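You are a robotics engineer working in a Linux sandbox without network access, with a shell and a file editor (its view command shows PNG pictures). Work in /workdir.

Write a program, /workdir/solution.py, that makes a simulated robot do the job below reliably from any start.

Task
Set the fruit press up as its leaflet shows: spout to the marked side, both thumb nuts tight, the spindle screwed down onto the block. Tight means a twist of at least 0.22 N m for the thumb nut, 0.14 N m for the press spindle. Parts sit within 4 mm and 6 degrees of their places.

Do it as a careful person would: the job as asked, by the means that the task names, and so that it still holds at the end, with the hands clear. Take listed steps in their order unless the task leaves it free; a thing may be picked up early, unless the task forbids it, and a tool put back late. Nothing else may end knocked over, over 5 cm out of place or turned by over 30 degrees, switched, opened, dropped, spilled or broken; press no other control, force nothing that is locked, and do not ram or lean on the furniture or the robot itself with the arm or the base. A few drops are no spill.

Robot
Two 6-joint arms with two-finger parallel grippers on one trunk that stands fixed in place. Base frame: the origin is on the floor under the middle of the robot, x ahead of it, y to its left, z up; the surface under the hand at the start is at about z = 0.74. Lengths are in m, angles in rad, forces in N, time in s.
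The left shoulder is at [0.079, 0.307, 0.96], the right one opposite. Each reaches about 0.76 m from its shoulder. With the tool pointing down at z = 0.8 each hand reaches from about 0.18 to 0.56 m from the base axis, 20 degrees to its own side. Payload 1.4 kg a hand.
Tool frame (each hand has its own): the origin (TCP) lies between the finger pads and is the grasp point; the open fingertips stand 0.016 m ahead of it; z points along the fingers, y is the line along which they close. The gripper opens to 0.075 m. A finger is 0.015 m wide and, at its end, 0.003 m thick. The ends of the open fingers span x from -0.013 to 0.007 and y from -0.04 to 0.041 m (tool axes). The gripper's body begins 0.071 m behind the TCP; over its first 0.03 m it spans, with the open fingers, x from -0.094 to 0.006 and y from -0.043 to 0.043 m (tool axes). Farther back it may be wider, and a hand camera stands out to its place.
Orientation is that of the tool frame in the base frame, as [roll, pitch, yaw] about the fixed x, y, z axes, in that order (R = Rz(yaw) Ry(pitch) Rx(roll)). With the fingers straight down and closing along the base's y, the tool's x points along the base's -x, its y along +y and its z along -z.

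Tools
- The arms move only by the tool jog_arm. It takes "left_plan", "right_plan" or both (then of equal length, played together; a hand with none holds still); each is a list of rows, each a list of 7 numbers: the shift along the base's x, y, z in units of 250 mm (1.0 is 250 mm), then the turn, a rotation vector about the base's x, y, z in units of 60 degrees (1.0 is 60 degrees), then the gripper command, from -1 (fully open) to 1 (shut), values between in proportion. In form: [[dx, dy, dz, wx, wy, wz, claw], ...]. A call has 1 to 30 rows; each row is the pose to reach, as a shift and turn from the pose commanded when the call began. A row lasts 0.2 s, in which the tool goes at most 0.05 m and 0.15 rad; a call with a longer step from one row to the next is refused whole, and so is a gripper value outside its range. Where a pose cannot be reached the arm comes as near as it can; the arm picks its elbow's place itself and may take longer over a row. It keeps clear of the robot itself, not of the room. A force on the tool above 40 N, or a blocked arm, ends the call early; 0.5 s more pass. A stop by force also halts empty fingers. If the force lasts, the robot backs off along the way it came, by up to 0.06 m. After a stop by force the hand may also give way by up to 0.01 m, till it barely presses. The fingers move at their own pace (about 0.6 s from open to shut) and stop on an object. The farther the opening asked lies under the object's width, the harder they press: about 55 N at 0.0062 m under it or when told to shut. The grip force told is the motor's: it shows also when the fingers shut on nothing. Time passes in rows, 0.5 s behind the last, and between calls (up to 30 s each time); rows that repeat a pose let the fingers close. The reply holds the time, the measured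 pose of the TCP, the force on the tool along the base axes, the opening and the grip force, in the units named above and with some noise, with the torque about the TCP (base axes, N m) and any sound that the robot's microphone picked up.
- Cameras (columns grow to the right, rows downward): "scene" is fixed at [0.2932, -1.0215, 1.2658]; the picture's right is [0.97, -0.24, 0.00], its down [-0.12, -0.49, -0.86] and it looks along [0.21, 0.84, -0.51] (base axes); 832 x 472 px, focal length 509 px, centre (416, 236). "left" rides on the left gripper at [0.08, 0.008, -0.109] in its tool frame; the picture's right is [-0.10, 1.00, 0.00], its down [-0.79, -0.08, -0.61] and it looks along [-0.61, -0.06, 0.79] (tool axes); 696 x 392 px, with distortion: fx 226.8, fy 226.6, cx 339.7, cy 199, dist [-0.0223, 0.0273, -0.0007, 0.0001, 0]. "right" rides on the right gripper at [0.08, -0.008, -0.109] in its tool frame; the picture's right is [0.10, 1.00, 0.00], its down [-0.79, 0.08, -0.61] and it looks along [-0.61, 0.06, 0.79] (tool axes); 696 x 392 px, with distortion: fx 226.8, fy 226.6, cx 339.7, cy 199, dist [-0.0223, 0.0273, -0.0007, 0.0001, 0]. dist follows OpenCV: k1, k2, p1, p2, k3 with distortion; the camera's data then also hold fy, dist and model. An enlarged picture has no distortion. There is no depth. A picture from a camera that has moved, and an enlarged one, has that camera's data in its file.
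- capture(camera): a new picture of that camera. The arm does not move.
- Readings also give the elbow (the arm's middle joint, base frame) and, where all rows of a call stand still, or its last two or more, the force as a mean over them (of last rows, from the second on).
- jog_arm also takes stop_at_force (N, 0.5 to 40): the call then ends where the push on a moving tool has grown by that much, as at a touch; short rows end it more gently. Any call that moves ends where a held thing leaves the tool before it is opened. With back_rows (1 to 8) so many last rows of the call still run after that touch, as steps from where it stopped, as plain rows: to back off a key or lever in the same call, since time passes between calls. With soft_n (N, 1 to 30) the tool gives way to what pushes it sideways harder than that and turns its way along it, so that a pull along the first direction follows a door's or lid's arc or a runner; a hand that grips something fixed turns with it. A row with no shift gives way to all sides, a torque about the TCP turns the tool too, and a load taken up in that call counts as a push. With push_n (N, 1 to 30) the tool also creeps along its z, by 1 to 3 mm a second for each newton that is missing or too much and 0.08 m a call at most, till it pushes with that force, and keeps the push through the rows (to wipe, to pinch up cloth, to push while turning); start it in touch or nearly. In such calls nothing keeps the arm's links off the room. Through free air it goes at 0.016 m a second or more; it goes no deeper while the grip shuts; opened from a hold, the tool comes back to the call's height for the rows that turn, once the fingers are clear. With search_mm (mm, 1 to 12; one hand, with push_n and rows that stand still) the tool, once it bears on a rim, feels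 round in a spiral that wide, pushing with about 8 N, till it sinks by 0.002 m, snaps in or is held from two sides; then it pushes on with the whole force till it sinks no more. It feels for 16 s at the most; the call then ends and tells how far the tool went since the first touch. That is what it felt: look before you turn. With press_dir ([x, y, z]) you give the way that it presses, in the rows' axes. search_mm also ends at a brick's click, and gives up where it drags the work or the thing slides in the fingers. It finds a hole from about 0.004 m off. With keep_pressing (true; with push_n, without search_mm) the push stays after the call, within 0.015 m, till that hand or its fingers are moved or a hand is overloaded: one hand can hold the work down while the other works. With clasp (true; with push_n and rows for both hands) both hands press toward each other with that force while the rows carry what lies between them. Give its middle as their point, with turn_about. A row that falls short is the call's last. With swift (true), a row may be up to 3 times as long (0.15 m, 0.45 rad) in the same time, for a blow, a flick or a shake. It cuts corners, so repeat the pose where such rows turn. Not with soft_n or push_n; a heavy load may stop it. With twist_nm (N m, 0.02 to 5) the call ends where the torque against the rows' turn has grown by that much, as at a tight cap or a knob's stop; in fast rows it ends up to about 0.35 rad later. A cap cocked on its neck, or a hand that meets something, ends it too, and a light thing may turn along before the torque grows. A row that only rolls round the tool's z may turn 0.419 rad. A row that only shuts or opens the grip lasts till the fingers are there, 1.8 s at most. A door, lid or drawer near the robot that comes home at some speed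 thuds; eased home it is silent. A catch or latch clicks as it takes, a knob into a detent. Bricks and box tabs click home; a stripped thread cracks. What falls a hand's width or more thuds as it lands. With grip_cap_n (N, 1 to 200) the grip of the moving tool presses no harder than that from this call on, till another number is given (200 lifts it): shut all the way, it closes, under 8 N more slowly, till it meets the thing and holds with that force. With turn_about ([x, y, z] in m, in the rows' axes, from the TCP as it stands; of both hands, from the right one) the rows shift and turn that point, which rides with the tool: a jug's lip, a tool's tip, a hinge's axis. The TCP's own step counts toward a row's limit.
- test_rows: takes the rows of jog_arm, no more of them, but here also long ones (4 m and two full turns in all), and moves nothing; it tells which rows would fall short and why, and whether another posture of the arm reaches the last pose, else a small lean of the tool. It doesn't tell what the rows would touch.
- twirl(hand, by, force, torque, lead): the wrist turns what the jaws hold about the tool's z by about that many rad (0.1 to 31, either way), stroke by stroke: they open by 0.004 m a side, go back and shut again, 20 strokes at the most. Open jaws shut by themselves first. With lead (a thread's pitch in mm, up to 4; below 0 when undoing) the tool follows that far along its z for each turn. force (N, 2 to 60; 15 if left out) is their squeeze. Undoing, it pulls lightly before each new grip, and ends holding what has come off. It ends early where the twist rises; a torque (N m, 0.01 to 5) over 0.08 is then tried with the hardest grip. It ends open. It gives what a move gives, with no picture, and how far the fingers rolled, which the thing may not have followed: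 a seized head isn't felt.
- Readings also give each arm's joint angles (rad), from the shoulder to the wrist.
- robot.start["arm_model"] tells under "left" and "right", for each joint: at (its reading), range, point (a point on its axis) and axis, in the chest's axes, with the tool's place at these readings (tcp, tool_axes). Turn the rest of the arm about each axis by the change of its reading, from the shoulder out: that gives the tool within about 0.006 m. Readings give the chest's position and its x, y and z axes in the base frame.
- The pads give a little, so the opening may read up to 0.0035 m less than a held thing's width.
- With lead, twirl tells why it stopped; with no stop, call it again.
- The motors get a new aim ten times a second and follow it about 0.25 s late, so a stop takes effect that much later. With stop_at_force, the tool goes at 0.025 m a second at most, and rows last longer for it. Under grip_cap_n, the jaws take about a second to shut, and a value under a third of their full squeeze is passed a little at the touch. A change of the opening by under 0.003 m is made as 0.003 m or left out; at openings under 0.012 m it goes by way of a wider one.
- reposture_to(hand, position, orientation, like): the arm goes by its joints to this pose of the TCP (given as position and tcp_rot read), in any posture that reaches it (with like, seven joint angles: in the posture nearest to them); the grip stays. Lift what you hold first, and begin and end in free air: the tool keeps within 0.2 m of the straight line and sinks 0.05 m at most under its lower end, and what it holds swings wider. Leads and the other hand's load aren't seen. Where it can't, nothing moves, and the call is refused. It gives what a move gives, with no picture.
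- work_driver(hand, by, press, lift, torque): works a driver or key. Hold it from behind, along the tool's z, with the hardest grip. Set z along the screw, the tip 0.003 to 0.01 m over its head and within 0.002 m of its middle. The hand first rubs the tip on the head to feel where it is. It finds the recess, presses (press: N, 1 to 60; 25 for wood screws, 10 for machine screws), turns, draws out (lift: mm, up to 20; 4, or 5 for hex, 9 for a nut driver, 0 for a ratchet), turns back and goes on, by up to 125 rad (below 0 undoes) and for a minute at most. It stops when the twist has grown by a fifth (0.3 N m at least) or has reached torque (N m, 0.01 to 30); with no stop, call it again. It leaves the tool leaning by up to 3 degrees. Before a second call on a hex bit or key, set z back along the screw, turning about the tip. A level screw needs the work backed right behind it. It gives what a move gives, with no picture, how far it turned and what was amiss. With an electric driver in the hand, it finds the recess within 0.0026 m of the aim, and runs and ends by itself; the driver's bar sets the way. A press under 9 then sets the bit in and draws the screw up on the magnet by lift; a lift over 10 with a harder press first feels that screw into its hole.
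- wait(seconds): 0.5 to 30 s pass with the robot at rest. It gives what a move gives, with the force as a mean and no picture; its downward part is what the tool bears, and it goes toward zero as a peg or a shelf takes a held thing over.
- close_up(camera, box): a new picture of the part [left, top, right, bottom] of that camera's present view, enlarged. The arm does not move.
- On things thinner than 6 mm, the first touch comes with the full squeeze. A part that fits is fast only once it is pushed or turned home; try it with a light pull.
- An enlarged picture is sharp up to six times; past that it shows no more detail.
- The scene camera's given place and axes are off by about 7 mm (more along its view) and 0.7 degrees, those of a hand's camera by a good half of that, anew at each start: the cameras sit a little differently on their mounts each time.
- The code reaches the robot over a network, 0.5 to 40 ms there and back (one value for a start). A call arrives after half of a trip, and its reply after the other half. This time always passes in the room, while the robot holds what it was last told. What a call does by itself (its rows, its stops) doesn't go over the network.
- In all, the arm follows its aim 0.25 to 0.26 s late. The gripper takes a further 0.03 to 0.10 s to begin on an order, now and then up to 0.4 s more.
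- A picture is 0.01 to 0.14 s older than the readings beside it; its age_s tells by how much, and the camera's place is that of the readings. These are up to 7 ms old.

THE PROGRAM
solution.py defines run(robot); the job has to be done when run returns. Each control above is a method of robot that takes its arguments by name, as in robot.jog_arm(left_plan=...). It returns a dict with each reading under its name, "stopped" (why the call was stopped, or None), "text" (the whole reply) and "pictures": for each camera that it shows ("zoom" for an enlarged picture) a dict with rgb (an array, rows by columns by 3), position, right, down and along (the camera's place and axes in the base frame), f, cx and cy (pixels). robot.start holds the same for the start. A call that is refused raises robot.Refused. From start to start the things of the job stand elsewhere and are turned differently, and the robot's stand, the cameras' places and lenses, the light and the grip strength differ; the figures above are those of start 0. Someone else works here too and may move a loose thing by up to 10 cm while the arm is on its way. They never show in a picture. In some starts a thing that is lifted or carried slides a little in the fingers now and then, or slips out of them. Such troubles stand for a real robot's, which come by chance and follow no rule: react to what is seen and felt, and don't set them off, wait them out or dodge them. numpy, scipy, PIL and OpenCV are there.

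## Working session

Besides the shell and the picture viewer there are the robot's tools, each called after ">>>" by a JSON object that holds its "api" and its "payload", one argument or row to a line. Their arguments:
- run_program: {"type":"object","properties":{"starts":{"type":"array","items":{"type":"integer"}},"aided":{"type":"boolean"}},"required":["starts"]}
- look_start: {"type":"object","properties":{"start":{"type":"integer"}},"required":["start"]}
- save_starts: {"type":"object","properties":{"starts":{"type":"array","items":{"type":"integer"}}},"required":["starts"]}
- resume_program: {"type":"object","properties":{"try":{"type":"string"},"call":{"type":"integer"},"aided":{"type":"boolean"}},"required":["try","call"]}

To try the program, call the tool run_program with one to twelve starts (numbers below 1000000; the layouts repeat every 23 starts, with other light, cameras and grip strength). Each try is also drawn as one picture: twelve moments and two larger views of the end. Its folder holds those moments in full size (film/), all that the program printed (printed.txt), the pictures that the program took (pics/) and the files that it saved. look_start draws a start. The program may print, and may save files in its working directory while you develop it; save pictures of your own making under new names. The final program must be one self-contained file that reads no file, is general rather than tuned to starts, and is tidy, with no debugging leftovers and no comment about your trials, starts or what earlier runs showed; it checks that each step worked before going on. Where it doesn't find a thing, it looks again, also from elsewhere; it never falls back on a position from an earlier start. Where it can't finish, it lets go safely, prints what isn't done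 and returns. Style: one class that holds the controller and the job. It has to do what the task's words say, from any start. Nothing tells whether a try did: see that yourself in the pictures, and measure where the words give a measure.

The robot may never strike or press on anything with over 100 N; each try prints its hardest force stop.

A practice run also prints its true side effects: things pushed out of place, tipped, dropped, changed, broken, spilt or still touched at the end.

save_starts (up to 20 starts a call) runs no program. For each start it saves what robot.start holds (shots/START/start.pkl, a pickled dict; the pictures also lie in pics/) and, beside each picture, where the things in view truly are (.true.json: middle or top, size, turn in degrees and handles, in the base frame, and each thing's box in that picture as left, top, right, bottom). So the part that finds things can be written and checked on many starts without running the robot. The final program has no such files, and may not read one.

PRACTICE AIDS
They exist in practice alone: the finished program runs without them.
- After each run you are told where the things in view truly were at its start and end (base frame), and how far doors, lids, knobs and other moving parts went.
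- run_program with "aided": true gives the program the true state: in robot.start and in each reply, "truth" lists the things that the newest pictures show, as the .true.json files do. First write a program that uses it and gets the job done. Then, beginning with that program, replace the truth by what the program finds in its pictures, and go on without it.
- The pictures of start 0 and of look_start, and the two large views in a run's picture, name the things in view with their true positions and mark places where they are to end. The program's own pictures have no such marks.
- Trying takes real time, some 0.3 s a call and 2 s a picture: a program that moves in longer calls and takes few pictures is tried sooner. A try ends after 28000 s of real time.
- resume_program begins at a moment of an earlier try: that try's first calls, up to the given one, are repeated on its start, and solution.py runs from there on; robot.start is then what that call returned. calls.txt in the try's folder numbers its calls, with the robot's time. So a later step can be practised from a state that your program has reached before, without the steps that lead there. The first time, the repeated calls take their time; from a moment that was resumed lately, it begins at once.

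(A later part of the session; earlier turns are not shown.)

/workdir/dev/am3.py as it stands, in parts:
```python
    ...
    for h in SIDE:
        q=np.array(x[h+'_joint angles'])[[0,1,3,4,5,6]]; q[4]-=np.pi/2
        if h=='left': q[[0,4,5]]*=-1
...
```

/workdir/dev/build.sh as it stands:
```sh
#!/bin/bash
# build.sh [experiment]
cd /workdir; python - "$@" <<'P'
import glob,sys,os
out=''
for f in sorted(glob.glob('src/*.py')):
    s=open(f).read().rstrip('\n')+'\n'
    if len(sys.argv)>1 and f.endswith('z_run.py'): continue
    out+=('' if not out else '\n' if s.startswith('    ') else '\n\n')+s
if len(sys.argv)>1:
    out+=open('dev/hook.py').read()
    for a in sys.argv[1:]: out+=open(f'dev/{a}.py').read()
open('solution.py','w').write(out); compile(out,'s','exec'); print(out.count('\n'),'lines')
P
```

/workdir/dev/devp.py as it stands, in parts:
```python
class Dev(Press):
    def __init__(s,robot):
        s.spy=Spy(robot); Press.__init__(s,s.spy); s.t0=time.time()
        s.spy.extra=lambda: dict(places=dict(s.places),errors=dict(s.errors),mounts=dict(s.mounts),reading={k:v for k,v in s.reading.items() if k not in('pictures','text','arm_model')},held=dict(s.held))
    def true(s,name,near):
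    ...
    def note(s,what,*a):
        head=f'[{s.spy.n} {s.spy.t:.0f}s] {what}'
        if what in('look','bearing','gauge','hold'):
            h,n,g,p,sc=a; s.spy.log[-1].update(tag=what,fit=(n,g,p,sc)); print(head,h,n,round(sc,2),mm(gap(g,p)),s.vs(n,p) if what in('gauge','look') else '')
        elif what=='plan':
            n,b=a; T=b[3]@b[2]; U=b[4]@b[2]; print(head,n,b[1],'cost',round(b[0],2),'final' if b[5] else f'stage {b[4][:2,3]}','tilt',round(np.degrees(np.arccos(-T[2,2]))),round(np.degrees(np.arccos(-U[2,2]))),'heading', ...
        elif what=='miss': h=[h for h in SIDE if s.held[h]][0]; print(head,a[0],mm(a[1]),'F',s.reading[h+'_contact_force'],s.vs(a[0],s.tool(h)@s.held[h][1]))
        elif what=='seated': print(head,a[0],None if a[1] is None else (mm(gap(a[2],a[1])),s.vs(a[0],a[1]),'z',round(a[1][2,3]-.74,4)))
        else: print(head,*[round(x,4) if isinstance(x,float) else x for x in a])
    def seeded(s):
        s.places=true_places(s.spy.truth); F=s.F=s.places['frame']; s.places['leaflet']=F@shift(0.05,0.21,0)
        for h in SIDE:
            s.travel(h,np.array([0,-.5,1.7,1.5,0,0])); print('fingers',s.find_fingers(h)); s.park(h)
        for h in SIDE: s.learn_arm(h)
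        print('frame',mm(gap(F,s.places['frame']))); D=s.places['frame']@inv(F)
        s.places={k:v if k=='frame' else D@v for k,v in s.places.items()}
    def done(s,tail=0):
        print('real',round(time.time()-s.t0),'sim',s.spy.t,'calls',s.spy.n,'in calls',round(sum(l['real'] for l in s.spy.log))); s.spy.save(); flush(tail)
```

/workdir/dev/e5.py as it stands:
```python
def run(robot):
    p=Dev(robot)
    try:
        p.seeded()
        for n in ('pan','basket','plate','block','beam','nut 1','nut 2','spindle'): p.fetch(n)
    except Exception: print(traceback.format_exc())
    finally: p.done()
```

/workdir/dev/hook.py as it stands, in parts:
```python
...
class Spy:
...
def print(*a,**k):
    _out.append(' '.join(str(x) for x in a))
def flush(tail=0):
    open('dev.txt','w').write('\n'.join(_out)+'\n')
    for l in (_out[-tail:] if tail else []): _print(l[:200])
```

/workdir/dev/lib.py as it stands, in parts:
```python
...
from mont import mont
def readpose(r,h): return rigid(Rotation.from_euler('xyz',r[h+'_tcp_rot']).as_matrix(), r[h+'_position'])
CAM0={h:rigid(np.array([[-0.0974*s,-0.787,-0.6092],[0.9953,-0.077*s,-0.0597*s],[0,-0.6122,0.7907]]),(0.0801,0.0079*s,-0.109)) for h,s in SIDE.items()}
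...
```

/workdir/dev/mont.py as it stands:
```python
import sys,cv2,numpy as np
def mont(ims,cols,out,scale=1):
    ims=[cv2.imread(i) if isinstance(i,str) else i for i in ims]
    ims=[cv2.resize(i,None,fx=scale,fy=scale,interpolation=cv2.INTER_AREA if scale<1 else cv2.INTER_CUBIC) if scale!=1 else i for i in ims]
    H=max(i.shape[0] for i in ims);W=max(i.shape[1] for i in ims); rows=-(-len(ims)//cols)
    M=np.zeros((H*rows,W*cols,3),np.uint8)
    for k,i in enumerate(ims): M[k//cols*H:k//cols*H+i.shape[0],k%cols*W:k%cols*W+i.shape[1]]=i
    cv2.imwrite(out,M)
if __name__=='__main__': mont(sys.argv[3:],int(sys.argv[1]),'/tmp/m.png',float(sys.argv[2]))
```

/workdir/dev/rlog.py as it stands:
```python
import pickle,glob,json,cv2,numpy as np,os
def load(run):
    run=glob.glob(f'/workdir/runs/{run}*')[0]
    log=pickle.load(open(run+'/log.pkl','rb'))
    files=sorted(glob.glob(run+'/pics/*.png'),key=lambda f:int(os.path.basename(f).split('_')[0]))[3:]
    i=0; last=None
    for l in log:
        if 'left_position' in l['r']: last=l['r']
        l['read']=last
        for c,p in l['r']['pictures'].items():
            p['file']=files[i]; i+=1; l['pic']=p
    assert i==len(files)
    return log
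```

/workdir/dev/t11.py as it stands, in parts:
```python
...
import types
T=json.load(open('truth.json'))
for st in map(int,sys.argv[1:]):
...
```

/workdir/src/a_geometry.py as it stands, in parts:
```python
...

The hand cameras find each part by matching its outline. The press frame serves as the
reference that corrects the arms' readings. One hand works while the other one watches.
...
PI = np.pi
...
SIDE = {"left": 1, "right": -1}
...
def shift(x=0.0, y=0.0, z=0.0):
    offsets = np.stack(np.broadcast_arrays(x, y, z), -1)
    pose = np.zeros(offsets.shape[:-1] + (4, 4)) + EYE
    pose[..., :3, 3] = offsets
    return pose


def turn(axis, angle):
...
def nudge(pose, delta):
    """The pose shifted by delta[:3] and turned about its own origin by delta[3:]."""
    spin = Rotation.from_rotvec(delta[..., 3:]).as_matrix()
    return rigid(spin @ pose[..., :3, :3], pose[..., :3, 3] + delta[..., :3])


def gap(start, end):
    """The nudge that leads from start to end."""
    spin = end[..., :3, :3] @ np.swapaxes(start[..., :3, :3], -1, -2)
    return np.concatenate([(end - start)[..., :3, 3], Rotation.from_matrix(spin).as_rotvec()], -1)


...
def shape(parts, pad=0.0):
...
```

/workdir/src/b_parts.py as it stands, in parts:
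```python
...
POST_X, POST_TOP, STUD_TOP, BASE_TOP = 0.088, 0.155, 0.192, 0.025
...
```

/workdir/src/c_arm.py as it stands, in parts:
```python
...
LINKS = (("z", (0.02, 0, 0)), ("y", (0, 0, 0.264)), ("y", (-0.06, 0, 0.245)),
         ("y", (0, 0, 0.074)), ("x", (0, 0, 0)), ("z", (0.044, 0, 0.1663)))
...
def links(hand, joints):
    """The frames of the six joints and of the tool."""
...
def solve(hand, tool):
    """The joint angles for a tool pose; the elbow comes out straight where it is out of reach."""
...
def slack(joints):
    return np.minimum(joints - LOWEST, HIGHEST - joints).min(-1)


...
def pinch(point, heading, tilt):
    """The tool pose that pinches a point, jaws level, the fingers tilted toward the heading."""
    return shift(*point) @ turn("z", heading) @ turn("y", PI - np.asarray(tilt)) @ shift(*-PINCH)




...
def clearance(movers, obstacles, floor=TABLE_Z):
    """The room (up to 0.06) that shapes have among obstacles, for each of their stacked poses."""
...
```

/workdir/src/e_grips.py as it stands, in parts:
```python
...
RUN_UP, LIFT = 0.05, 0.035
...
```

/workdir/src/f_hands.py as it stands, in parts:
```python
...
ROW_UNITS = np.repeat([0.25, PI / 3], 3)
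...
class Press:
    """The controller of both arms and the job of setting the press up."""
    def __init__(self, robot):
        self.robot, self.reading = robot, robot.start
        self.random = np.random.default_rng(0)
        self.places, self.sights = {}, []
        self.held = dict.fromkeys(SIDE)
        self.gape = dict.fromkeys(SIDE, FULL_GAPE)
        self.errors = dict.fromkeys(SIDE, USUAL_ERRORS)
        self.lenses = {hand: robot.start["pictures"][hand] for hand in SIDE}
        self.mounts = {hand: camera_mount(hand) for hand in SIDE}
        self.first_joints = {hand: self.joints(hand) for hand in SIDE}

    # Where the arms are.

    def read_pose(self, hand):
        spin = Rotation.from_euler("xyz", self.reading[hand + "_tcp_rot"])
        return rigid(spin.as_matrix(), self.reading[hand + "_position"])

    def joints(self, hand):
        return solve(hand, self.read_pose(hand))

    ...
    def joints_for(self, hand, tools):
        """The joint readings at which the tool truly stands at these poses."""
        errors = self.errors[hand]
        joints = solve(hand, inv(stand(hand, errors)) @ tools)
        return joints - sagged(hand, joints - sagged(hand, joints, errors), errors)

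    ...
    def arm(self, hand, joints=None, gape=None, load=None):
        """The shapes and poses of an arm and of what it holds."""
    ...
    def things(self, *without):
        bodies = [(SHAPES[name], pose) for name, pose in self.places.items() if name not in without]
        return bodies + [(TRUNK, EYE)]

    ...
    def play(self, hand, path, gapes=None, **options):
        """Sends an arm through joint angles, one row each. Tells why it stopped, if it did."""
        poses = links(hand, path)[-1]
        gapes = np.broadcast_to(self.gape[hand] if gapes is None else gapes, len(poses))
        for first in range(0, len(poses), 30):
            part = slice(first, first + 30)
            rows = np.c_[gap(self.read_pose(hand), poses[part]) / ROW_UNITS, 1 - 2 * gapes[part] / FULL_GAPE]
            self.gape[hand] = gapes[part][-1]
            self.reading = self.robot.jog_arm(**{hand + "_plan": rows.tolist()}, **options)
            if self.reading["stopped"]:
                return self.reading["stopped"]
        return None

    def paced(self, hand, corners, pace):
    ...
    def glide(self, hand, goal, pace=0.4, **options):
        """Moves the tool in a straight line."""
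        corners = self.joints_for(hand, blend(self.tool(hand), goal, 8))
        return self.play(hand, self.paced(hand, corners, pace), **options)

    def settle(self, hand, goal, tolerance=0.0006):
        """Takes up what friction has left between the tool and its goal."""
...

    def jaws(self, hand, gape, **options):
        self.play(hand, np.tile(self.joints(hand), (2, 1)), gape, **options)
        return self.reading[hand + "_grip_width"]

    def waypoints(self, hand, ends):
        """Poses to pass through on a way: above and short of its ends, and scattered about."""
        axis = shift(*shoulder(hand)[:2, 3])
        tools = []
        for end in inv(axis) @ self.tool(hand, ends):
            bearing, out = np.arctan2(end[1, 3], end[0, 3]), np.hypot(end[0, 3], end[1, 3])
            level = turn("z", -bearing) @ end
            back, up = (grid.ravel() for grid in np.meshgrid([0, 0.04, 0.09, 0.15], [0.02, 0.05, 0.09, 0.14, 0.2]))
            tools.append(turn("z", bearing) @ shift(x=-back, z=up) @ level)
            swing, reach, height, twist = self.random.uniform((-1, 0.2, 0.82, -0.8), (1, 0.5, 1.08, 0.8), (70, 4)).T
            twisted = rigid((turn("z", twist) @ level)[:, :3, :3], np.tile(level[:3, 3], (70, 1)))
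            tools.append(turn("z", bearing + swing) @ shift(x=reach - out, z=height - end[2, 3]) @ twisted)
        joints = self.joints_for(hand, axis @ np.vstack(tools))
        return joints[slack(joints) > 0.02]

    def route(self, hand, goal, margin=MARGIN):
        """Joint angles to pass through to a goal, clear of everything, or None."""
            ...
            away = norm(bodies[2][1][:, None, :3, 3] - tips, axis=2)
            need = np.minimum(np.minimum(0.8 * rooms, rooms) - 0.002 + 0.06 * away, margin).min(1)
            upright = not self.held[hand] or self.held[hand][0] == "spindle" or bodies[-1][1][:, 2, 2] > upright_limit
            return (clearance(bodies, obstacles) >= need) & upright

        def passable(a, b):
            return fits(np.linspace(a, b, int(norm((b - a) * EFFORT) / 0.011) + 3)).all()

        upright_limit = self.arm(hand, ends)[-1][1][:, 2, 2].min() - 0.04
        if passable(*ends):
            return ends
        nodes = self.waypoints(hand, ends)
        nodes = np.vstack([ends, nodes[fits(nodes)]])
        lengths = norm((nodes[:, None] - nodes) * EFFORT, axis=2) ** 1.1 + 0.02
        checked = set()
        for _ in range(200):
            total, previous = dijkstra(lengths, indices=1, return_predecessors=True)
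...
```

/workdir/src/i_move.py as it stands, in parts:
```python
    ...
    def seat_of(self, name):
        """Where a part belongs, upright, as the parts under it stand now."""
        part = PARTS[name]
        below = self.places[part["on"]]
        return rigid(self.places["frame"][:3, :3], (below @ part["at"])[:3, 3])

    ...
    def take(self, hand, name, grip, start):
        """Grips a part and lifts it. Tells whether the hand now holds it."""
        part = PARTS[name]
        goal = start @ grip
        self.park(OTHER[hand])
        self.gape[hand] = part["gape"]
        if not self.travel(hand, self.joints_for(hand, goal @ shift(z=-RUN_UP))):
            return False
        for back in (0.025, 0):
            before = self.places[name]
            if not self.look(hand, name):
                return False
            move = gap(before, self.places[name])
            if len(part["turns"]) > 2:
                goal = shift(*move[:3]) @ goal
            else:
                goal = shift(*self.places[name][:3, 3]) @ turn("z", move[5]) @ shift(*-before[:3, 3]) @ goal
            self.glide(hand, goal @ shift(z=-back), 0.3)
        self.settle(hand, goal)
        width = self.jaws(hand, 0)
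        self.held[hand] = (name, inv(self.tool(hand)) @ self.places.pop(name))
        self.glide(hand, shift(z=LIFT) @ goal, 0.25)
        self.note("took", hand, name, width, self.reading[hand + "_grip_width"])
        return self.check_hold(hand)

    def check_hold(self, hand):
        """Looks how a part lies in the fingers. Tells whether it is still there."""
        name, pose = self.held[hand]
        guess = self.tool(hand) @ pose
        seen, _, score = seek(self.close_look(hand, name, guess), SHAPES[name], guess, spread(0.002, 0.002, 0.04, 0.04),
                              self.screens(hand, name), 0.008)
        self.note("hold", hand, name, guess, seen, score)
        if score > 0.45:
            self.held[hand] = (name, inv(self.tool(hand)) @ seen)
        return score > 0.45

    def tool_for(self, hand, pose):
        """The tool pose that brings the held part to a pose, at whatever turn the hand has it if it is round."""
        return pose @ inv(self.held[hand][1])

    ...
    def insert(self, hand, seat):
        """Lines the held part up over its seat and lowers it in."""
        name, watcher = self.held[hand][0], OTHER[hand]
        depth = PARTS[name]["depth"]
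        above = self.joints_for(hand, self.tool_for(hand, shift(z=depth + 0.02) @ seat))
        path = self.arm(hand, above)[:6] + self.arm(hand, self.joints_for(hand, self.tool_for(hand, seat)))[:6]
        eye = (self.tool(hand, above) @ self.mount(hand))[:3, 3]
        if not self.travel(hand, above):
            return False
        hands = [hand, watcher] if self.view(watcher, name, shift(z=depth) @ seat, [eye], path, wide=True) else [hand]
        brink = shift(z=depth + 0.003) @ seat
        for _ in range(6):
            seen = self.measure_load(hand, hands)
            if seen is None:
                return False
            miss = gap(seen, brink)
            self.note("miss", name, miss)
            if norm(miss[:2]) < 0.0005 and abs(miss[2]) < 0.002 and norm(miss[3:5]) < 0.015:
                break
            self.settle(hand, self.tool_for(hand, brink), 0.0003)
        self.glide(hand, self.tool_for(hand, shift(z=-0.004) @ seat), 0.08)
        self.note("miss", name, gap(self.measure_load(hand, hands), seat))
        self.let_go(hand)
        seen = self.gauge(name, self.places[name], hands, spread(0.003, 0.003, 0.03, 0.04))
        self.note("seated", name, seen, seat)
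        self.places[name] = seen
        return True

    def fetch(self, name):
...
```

View /tmp/m.png

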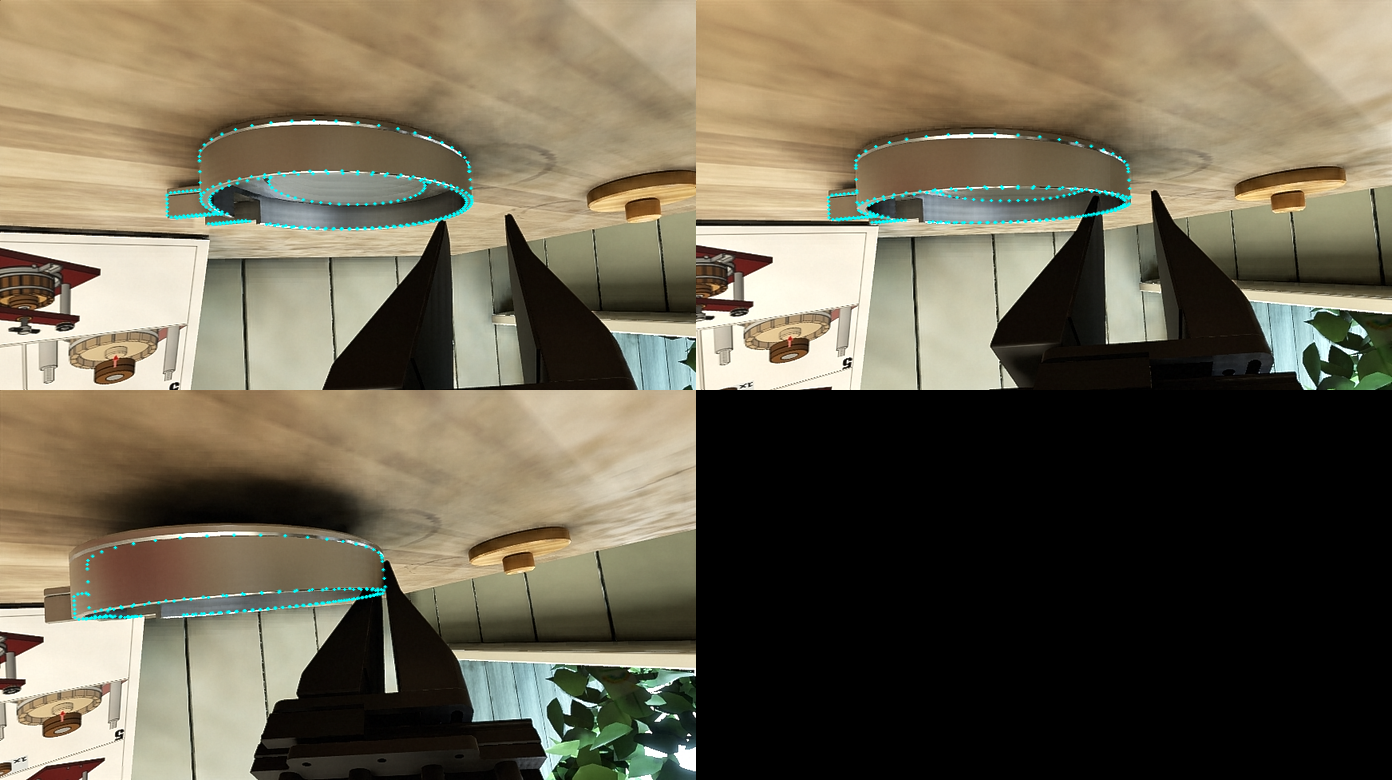

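```bash
cd /workdir/dev && cat >> lib.py <<'P'
import types
def restore(run,n=None):
    L=load(run); st=int(run.split('start')[1])
    l=[l for l in L if l['extra'] and (n is None or l['n']<=n)][-1]; x=l['extra']
    start=dict(x['reading']); start['pictures']={h:dict(json.load(open(glob.glob(f'/workdir/runs/{run}*')[0]+f'/pics/000_{h}.json')),rgb=np.zeros((392,696,3))) for h in SIDE}
    P=Press(types.SimpleNamespace(start=start)); P.places=dict(x['places']); P.errors=dict(x['errors']); P.mounts=dict(x['mounts']); P.held=dict(x['held'])
    P.gape={h:start[h+'_grip_width'] for h in SIDE}
    return P,L
P
python - <<'P'
from lib import *
P,L=restore('008_start2')
h='left'; seat=P.seat_of('pan')
ab=P.joints_for(h,P.tool_for(h,shift(z=.032)@seat)); print(ab,slack(ab),P.joints(h))
ends=np.array([P.joints(h),ab])
print(clearance(P.arm(h,ends),P.things()+P.arm('right')))
print(P.route(h,ab))
for i,b in enumerate(P.arm(h,ends)): print(i,clearance([b],P.things()+P.arm('right')))
print(P.errors)
P
```

```text
[-0.3697  1.1588  0.8085  0.7965  0.7907  1.0594] 0.32854906581820476 [-0.1655  0.6639  1.9531  0.0001 -0.6686 -0.6895]
[0.0118 0.012 ]
None
0 [0.06 0.06]
1 [0.06   0.0506]
2 [0.06  0.012]
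3 [0.0227 0.0361]
4 [0.023  0.0372]
5 [0.0334 0.0436]
6 [0.0118 0.0138]
{'left': array([-0.0003, -0.0075, -0.0042, -0.0124,  0.0092, -0.0341, -0.    ,  0.028 , -0.0272,  0.0759,  0.0507, -0.    , -0.0046,  0.0013, -0.0059,  0.004 , -0.0131, -0.0015, -0.0109,  0.0039,  0.0012]), 'right': array([-0.0002, -0.0124,  0.0066,  0.036 , -0.0056,  0.0584, -0.    ,  0.0224, -0.0182,  0.0636,  0.073 , -0.    ,  0.0093, -0.0023, -0.0055, -0.005 , -0.0069, -0.0012, -0.0024,  0.0004,  0.0012])}
```

```bash
cd /workdir/dev && cat > t12.py <<'P'
from lib import *
L=load(sys.argv[1]); h=sys.argv[2]
def jac(h,q):
    F=links(h,q); p=F[-1][:3,3]; J=[]
    for f,(ax,_) in zip(F,LINKS):
        a=f[:3,'xyz'.index(ax)]; J.append(np.r_[np.cross(a,p-f[:3,3]),a])
    return np.array(J).T
aim=None
for l in L:
    r=l['r']
    if h+'_position' not in r: continue
    R=readpose(r,h)
    if aim is not None and h+'_plan' in l['args']:
        aim=nudge(aim,np.array(l['args'][h+'_plan'][-1][:6])*ROW_UNITS)
        q=solve(h,R); w=np.r_[r[h+'_contact_force'],r[h+'_moment']]
        print(l['n'],'dq',np.round(q-solve(h,aim),3),'tau',np.round(jac(h,q).T@w,2), 'q-read',np.round(q-np.array(r[h+'_joint angles'])[[0,1,3,4,5,6]],3) if 0 else '')
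    if aim is None: aim=R
P
python t12.py 008_start2 left; python - <<'P'
import sys; sys.path.insert(0,'/workdir/dev')
from lib import *
L=load('008_start2'); print(L[37]['r']['text'][:1500]); print(L[37]['r'].keys())
P
```

```text
3 dq [ 0.    -0.008 -0.     0.009  0.003  0.003] tau [-0.2   0.08  0.03 -0.07  0.21 -0.05] q-read 
7 dq [ 0.004 -0.009  0.011  0.01   0.001  0.007] tau [-0.07  0.12  0.32  0.2   0.    0.04] q-read 
9 dq [ 0.004 -0.011  0.013  0.     0.009  0.004] tau [-0.2   0.65  0.88  0.53  0.02  0.05] q-read 
11 dq [-0.006 -0.007  0.006  0.006 -0.011 -0.002] tau [-0.2  -0.56 -1.45 -1.26  0.05  0.25] q-read 
13 dq [-0.003 -0.016  0.012 -0.006 -0.009 -0.001] tau [-0.4   0.05  0.19  0.17  0.07 -0.05] q-read 
15 dq [ 0.    -0.015  0.032 -0.019  0.008  0.009] tau [ 0.14  0.4   0.65  0.53 -0.    0.12] q-read 
17 dq [ 0.008 -0.003 -0.001  0.     0.001  0.003] tau [-0.24 -0.22 -0.36 -0.03  0.25 -0.09] q-read 
29 dq [ 0.004 -0.011  0.01   0.002  0.012  0.008] tau [ 0.07  0.15  0.49  0.29 -0.02  0.08] q-read 
31 dq [ 0.    -0.013  0.019 -0.003  0.006  0.002] tau [ 0.1  -0.23  0.51  0.33 -0.19  0.09] q-read 
33 dq [ 0.001 -0.01   0.019 -0.01   0.005  0.01 ] tau [ 0.14  0.17  1.12  0.61 -0.2   0.09] q-read 
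34 dq [ 0.    -0.009  0.008 -0.004  0.003  0.007] tau [-0.15  0.22  0.48  0.25  0.01  0.06] q-read 
35 dq [-0.002 -0.007  0.008 -0.005 -0.     0.003] tau [-0.66 -0.46 -0.86 -0.4   0.24 -0.05] q-read 
36 dq [-0.002 -0.006  0.006 -0.002 -0.002 -0.001] tau [ 0.05 -0.05 -0.25 -0.15 -0.03 -0.02] q-read 
37 dq [-0.001 -0.005  0.003  0.001  0.003  0.002] tau [-0.15 -0.15  0.01  0.02 -0.02  0.02] q-read 
38 dq [0.001 0.015 0.016 0.022 0.009 0.01 ] tau [-0.16  1.28  0.39  0.06  0.22  0.01] q-read 
time_s: 63.8
left_position: [0.5064, 0.3077, 0.7769]
left_tcp_rot: [3.002, 0.815, -2.492]
left_contact_force: [1.5, -0.4, -3.5]
left_moment: [0.12, 0.08, 0.03]
left_grip_width: 0.0027
left_grasp_force: 59.9
left_joint angles: [0.166, 0.663, 0.0, 1.953, -0.002, 2.239, 0.688]
left_elbow: [0.24, 0.2701, 1.1681]
right_position: [0.2092, -0.3227, 1.0181]
right_tcp_rot: [3.135, 0.302, 2.997]
right_contact_force: [0.7, -0.2, 1.0]
right_moment: [0.0, -0.03, 0.02]
right_grip_width: 0.075
right_grasp_force: 0.1
right_joint angles: [-0.159, -0.555, 0.0, 2.058, 1.337, 1.56, -0.012]
right_elbow: [-0.0571, -0.2812, 1.184]
left joints allow a turn about the tool's z of: [2.793, -1.222]
chest position: [0.0001, 0.0001, 0.9599]
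chest axes: [[1.0, 0.0, 0.0], [0.0, 1.0, 0.0], [0.0, 0.0, 1.0]]
dict_keys(['stopped', 'text', 'time_s', 'left_position', 'left_tcp_rot', 'left_contact_force', 'left_moment', 'left_grip_width', 'left_grasp_force', 'left_joint angles', 'left_elbow', 'right_position', 'right_tcp_rot', 'right_contact_force', 'right_moment', 'right_grip_width', 'right_grasp_force', 'right_joint angles', 'right_elbow', "left joints allow a turn about the tool's z of", 'chest position', 'chest axes', 'truth', 'pictures'])
```

```bash
cd /workdir && python - <<'P'
import re
s=open('src/f_hands.py').read()
s=s.replace("""        self.first_joints = {hand: self.joints(hand) for hand in SIDE}
""","""        self.first_joints = {hand: self.joints(hand) for hand in SIDE}
        self.aims = {hand: self.read_pose(hand) for hand in SIDE}
""")
s=s.replace("""            self.gape[hand] = gapes[part][-1]
            self.reading = self.robot.jog_arm(**{hand + "_plan": rows.tolist()}, **options)
            if self.reading["stopped"]:
""","""            self.gape[hand] = gapes[part][-1]
            self.reading = self.robot.jog_arm(**{hand + "_plan": rows.tolist()}, **options)
            self.aims[hand] = nudge(self.aims[hand], rows[-1, :6] * ROW_UNITS)
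            if self.reading["stopped"]:
                self.aims[hand] = self.read_pose(hand)
""")
s=s.replace("""    def jaws(self, hand, gape, **options):""","""    def relax(self, hand):
        \"\"\"Takes back the lead that the command has gained on the tool, under a load or against a stop.\"\"\"
        now = self.read_pose(hand)
        steps = np.linspace(0, 1, 6)[1:, None] * gap(self.aims[hand], now)
        self.play(hand, solve(hand, nudge(now, steps)))

    def jaws(self, hand, gape, **options):""")
s=s.replace("self.random.uniform((-1, 0.2, 0.82, -0.8), (1, 0.5, 1.08, 0.8), (70, 4)).T","self.random.uniform((-1, 0.2, 0.82, -1.4), (1, 0.55, 1.08, 1.4), (200, 4)).T")
s=s.replace("np.tile(level[:3, 3], (70, 1))","np.tile(level[:3, 3], (200, 1))")
s=s.replace("[:, 2, 2].min() - 0.04","[:, 2, 2].min() - 0.07")
open('src/f_hands.py','w').write(s)
s=open('src/i_move.py').read()
s=s.replace("""        self.glide(hand, shift(z=LIFT) @ goal, 0.25)
""","""        self.aims[hand] = self.read_pose(hand)
        self.glide(hand, shift(z=LIFT) @ goal, 0.25)
        self.settle(hand, shift(z=LIFT) @ goal, 0.003)
""")
s=s.replace("""        name, pose = self.held[hand]
        tool = self.tool(hand)
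        self.places[name]""","""        name, pose = self.held[hand]
        self.relax(hand)
        tool = self.tool(hand)
        self.places[name]""")
s=s.replace("""        self.glide(hand, self.tool_for(hand, shift(z=-0.004) @ seat), 0.08)
""","""        for height in np.r_[depth, depth - 0.003, depth - 0.006, np.arange(depth - 0.012, -0.004, -0.008), -0.004]:
            self.glide(hand, self.tool_for(hand, shift(z=height) @ seat), 0.15)
            self.note("miss", name, gap(self.tool(hand) @ self.held[hand][1], seat))
""")
open('src/i_move.py','w').write(s)
s=open('dev/devp.py').read()
s=s.replace("    def done(s,tail=0):","""    KEEP=('places','sights','held','gape','errors','mounts','first_joints','aims','F','random')
    def snap(s,label=''):
        d={k:getattr(s,k) for k in s.KEEP if hasattr(s,k)}; d['lenses']={h:{k:(v if k!='rgb' else np.zeros(v.shape[:2]+(0,))) for k,v in p.items()} for h,p in s.lenses.items()}
        d['n']=s.spy.n; pickle.dump(d,open(f'snap{s.spy.n}.pkl','wb')); print('SNAP',s.spy.n,label); flush()
    def done(s,tail=0):""")
s=s.replace("""s.spy=Spy(robot); Press.__init__(s,s.spy); s.t0=time.time()
""","""s.spy=Spy(robot); d=pickle.loads(SNAP) if SNAP else {}
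        if d: s.spy.start=dict(robot.start); s.spy.start['pictures']=d['lenses']; s.spy.n=d.pop('n')
        Press.__init__(s,s.spy); s.t0=time.time(); s.__dict__.update(d)
""")
open('dev/devp.py','w').write(s)
s=open('dev/build.sh').read()
s=s.replace("""    for a in sys.argv[1:]: out+=open(f'dev/{a}.py').read()""","""    out+='SNAP=%r\\n'%(open(os.environ['SNAP'],'rb').read() if os.environ.get('SNAP') else None)
    for a in sys.argv[1:]: out+=open(f'dev/{a}.py').read()""")
open('dev/build.sh','w').write(s)
P
cat > dev/e5.py <<'P'
def run(robot):
    p=Dev(robot)
    try:
        if not SNAP: p.seeded(); p.snap('seeded')
        for n in ('pan','basket','plate','block','beam','nut 1'):
            if norm((p.places[n]-p.seat_of(n))[:3,3])>.012: p.fetch(n); p.snap(n)
    except Exception: print(traceback.format_exc())
    finally: p.done()
P
dev/build.sh devp e5; cd dev; python - <<'P'
from lib import *
P,L=restore('008_start2')
h='left'; seat=P.seat_of('pan')
ab=P.joints_for(h,P.tool_for(h,shift(z=.032)@seat)); t=time.time()
print(P.route(h,ab),time.time()-t)
P
```

```text
1167 lines
None 5.8722243309021
```

```bash
cd /workdir/dev; python - <<'P'
from lib import *
P,L=restore('008_start2')
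h='left'; seat=P.seat_of('pan')
ab=P.joints_for(h,P.tool_for(h,shift(z=.032)@seat)); t=time.time()
ends=np.array([P.joints(h),ab]); obs=P.things()+P.arm('right')
T=P.tool(h,ab); print(T, P.tool(h))
for d in ([0,0,.01],[0,0,.03],[0,0,.06],[0,0,.1],[0,0,.15],[0,0,.2],[-.02,0,0],[-.05,0,0],[-.1,0,0],[-.15,0,0],[-.1,0,.05]):
    q=P.joints_for(h,shift(*d)@T); print(d,slack(q).round(2),[round(float(clearance([b],obs)),3) for b in P.arm(h,q)])
P
```

```text
[[-0.0024  1.     -0.0032  0.5582]
 [ 0.648  -0.0009 -0.7617  0.0071]
 [-0.7617 -0.0039 -0.648   0.8161]
 [ 0.      0.      0.      1.    ]] [[-0.5062 -0.6943  0.5116  0.5104]
 [-0.4411  0.7181  0.5383  0.3054]
 [-0.7411  0.0468 -0.6697  0.7781]
 [ 0.      0.      0.      1.    ]]
[0, 0, 0.01] 0.31 [0.06, 0.059, 0.012, 0.036, 0.047, 0.054, 0.014]
[0, 0, 0.03] 0.25 [0.06, 0.06, 0.012, 0.036, 0.06, 0.06, 0.014]
[0, 0, 0.06] 0.12 [0.06, 0.06, 0.016, 0.04, 0.06, 0.06, 0.014]
[0, 0, 0.1] -0.23 [0.06, 0.06, 0.03, 0.042, 0.06, 0.06, 0.013]
[0, 0, 0.15] -0.23 [0.06, 0.06, 0.059, 0.06, 0.06, 0.06, 0.015]
[0, 0, 0.2] -0.23 [0.06, 0.06, 0.06, 0.06, 0.06, 0.06, 0.046]
[-0.02, 0, 0] 0.56 [0.06, 0.043, -0.001, 0.022, 0.037, 0.044, 0.016]
[-0.05, 0, 0] 0.67 [0.06, 0.039, -0.021, 0.018, 0.024, 0.041, 0.021]
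[-0.1, 0, 0] 0.69 [0.06, 0.019, -0.002, 0.037, 0.019, 0.04, 0.02]
[-0.15, 0, 0] 0.72 [0.06, 0.032, 0.032, 0.036, 0.034, 0.044, 0.027]
[-0.1, 0, 0.05] 0.69 [0.06, 0.06, 0.005, 0.041, 0.021, 0.04, 0.059]
```

```bash
cd /workdir/dev; python - <<'P'
from lib import *
T=json.load(open('truth.json'))
fr=sorted({(t['centre'][0],t['centre'][1],t['yaw'],) for s in T for t in T[s] if t['name']=='press frame'})
print([(s,t['centre'][:2]) for s in T for t in T[s] if t['name']=='press frame'])
for x,y,yaw in fr:
    F=shift(x,y,.74)@turn('z',np.radians(yaw)); out=[]
    for h in SIDE:
      for hd in (0,PI):
        for off in (-.04,0,.04):
            ok=[]
            for tl in range(-40,90,5):
                q=solve(h,F@shift(z=POST_TOP+np.array([0,.045]))@turn('z',hd)@pinch((off,0,.012),0,np.radians(tl)))
                if slack(q).min()>.03: ok.append((tl,round(slack(q).min(),2)))
            if ok: out.append(f'{h[0]} hd{hd:.0f} off{off}: {ok[0][0]}..{ok[-1][0]} best {max(ok,key=lambda o:o[1])}')
    print(x,y,yaw); print('   '+'\n   '.join(out).replace('np.float64',''))
P
```

```text
[('0', [0.495, -0.15]), ('1', [0.495, -0.1]), ('2', [0.495, 0.0]), ('3', [0.495, 0.05]), ('4', [0.495, -0.1]), ('5', [0.385, 0.385]), ('6', [0.495, -0.15]), ('7', [0.495, -0.05]), ('9', [0.495, -0.15]), ('10', [0.495, -0.15]), ('11', [0.495, 0.0]), ('12', [0.495, -0.25]), ('13', [0.495, -0.1]), ('14', [0.495, -0.05]), ('15', [0.495, -0.1]), ('16', [0.495, 0.0]), ('17', [0.545, -0.05]), ('18', [0.495, -0.05]), ('19', [0.545, 0.05])]
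0.385 0.385 -45.0
   l hd0 off-0.04: -20..75 best (50, (0.51))
   l hd0 off0: -15..80 best (45, (0.64))
   l hd0 off0.04: -10..85 best (45, (0.73))
   l hd3 off-0.04: -40..-10 best (-40, (0.21))
   l hd3 off0: -40..5 best (-40, (0.38))
   l hd3 off0.04: -40..15 best (-40, (0.52))
0.495 -0.25 -90.0
   l hd0 off-0.04: 70..85 best (80, (0.57))
   l hd0 off0: 75..85 best (85, (0.43))
   r hd0 off-0.04: -40..0 best (-40, (0.2))
   r hd0 off0: -40..5 best (-30, (0.11))
   r hd0 off0.04: -25..10 best (-15, (0.06))
   r hd3 off-0.04: -10..20 best (-5, (0.05))
   r hd3 off0: 5..40 best (25, (0.08))
   r hd3 off0.04: 10..60 best (40, (0.15))
0.495 -0.15 -90.0
   l hd0 off-0.04: 50..85 best (65, (0.57))
   l hd0 off0: 60..85 best (70, (0.57))
   l hd0 off0.04: 65..85 best (75, (0.57))
   r hd0 off-0.04: -40..-5 best (-40, (0.36))
   r hd0 off0: -40..-5 best (-40, (0.35))
   r hd0 off0.04: -40..0 best (-40, (0.25))
   r hd3 off-0.04: 10..70 best (45, (0.2))
   r hd3 off0: 15..80 best (60, (0.37))
   r hd3 off0.04: 20..80 best (55, (0.49))
0.495 -0.1 -90.0
   l hd0 off-0.04: 45..85 best (60, (0.58))
   l hd0 off0: 50..85 best (60, (0.57))
   l hd0 off0.04: 55..85 best (65, (0.56))
   r hd0 off-0.04: -40..-10 best (-40, (0.21))
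   r hd0 off0: -40..-10 best (-40, (0.33))
   r hd0 off0.04: -40..-5 best (-40, (0.37))
   r hd3 off-0.04: 15..80 best (60, (0.41))
   r hd3 off0: 20..80 best (55, (0.51))
   r hd3 off0.04: 25..85 best (50, (0.56))
0.495 -0.05 -90.0
   l hd0 off-0.04: 35..85 best (55, (0.6))
   l hd0 off0: 45..85 best (55, (0.6))
   l hd0 off0.04: 50..85 best (60, (0.61))
   l hd3 off0.04: -35..-30 best (-35, (0.03))
   r hd0 off-0.04: -40..-15 best (-40, (0.08))
   r hd0 off0: -40..-10 best (-40, (0.18))
   r hd0 off0.04: -40..-10 best (-40, (0.3))
   r hd3 off-0.04: 20..80 best (55, (0.52))
   r hd3 off0: 25..85 best (50, (0.57))
   r hd3 off0.04: 35..85 best (50, (0.63))
0.495 0.0 -90.0
   l hd0 off-0.04: 30..85 best (50, (0.59))
   l hd0 off0: 35..85 best (50, (0.61))
   l hd0 off0.04: 40..85 best (55, (0.63))
   l hd3 off0: -40..-20 best (-35, (0.06))
   l hd3 off0.04: -40..-15 best (-40, (0.16))
   r hd0 off0: -40..-20 best (-35, (0.06))
   r hd0 off0.04: -40..-15 best (-40, (0.16))
   r hd3 off-0.04: 30..85 best (50, (0.59))
   r hd3 off0: 35..85 best (50, (0.61))
   r hd3 off0.04: 40..85 best (55, (0.63))
0.495 0.05 -90.0
   l hd0 off-0.04: 20..80 best (55, (0.52))
   l hd0 off0: 25..85 best (50, (0.57))
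   l hd0 off0.04: 35..85 best (50, (0.63))
   l hd3 off-0.04: -40..-15 best (-40, (0.08))
   l hd3 off0: -40..-10 best (-40, (0.18))
   l hd3 off0.04: -40..-10 best (-40, (0.3))
   r hd0 off0.04: -35..-30 best (-35, (0.03))
   r hd3 off-0.04: 35..85 best (55, (0.6))
   r hd3 off0: 45..85 best (55, (0.6))
   r hd3 off0.04: 50..85 best (60, (0.61))
0.545 -0.05 -90.0
   l hd0 off-0.04: 55..85 best (65, (0.42))
   l hd0 off0: 60..85 best (65, (0.43))
   l hd0 off0.04: 65..85 best (70, (0.45))
   l hd3 off0.04: -40..-40 best (-40, (0.07))
   r hd0 off-0.04: -40..-35 best (-40, (0.12))
   r hd0 off0: -40..-30 best (-40, (0.21))
   r hd0 off0.04: -40..-30 best (-40, (0.27))
   r hd3 off-0.04: 45..80 best (60, (0.41))
   r hd3 off0: 50..85 best (60, (0.43))
   r hd3 off0.04: 55..85 best (60, (0.4))
0.545 0.05 -90.0
   l hd0 off-0.04: 45..80 best (60, (0.41))
   l hd0 off0: 50..85 best (60, (0.43))
   l hd0 off0.04: 55..85 best (60, (0.4))
   l hd3 off-0.04: -40..-35 best (-40, (0.12))
   l hd3 off0: -40..-30 best (-40, (0.21))
   l hd3 off0.04: -40..-30 best (-40, (0.27))
   r hd0 off0.04: -40..-40 best (-40, (0.07))
   r hd3 off-0.04: 55..85 best (65, (0.42))
   r hd3 off0: 60..85 best (65, (0.43))
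   r hd3 off0.04: 65..85 best (70, (0.45))
```

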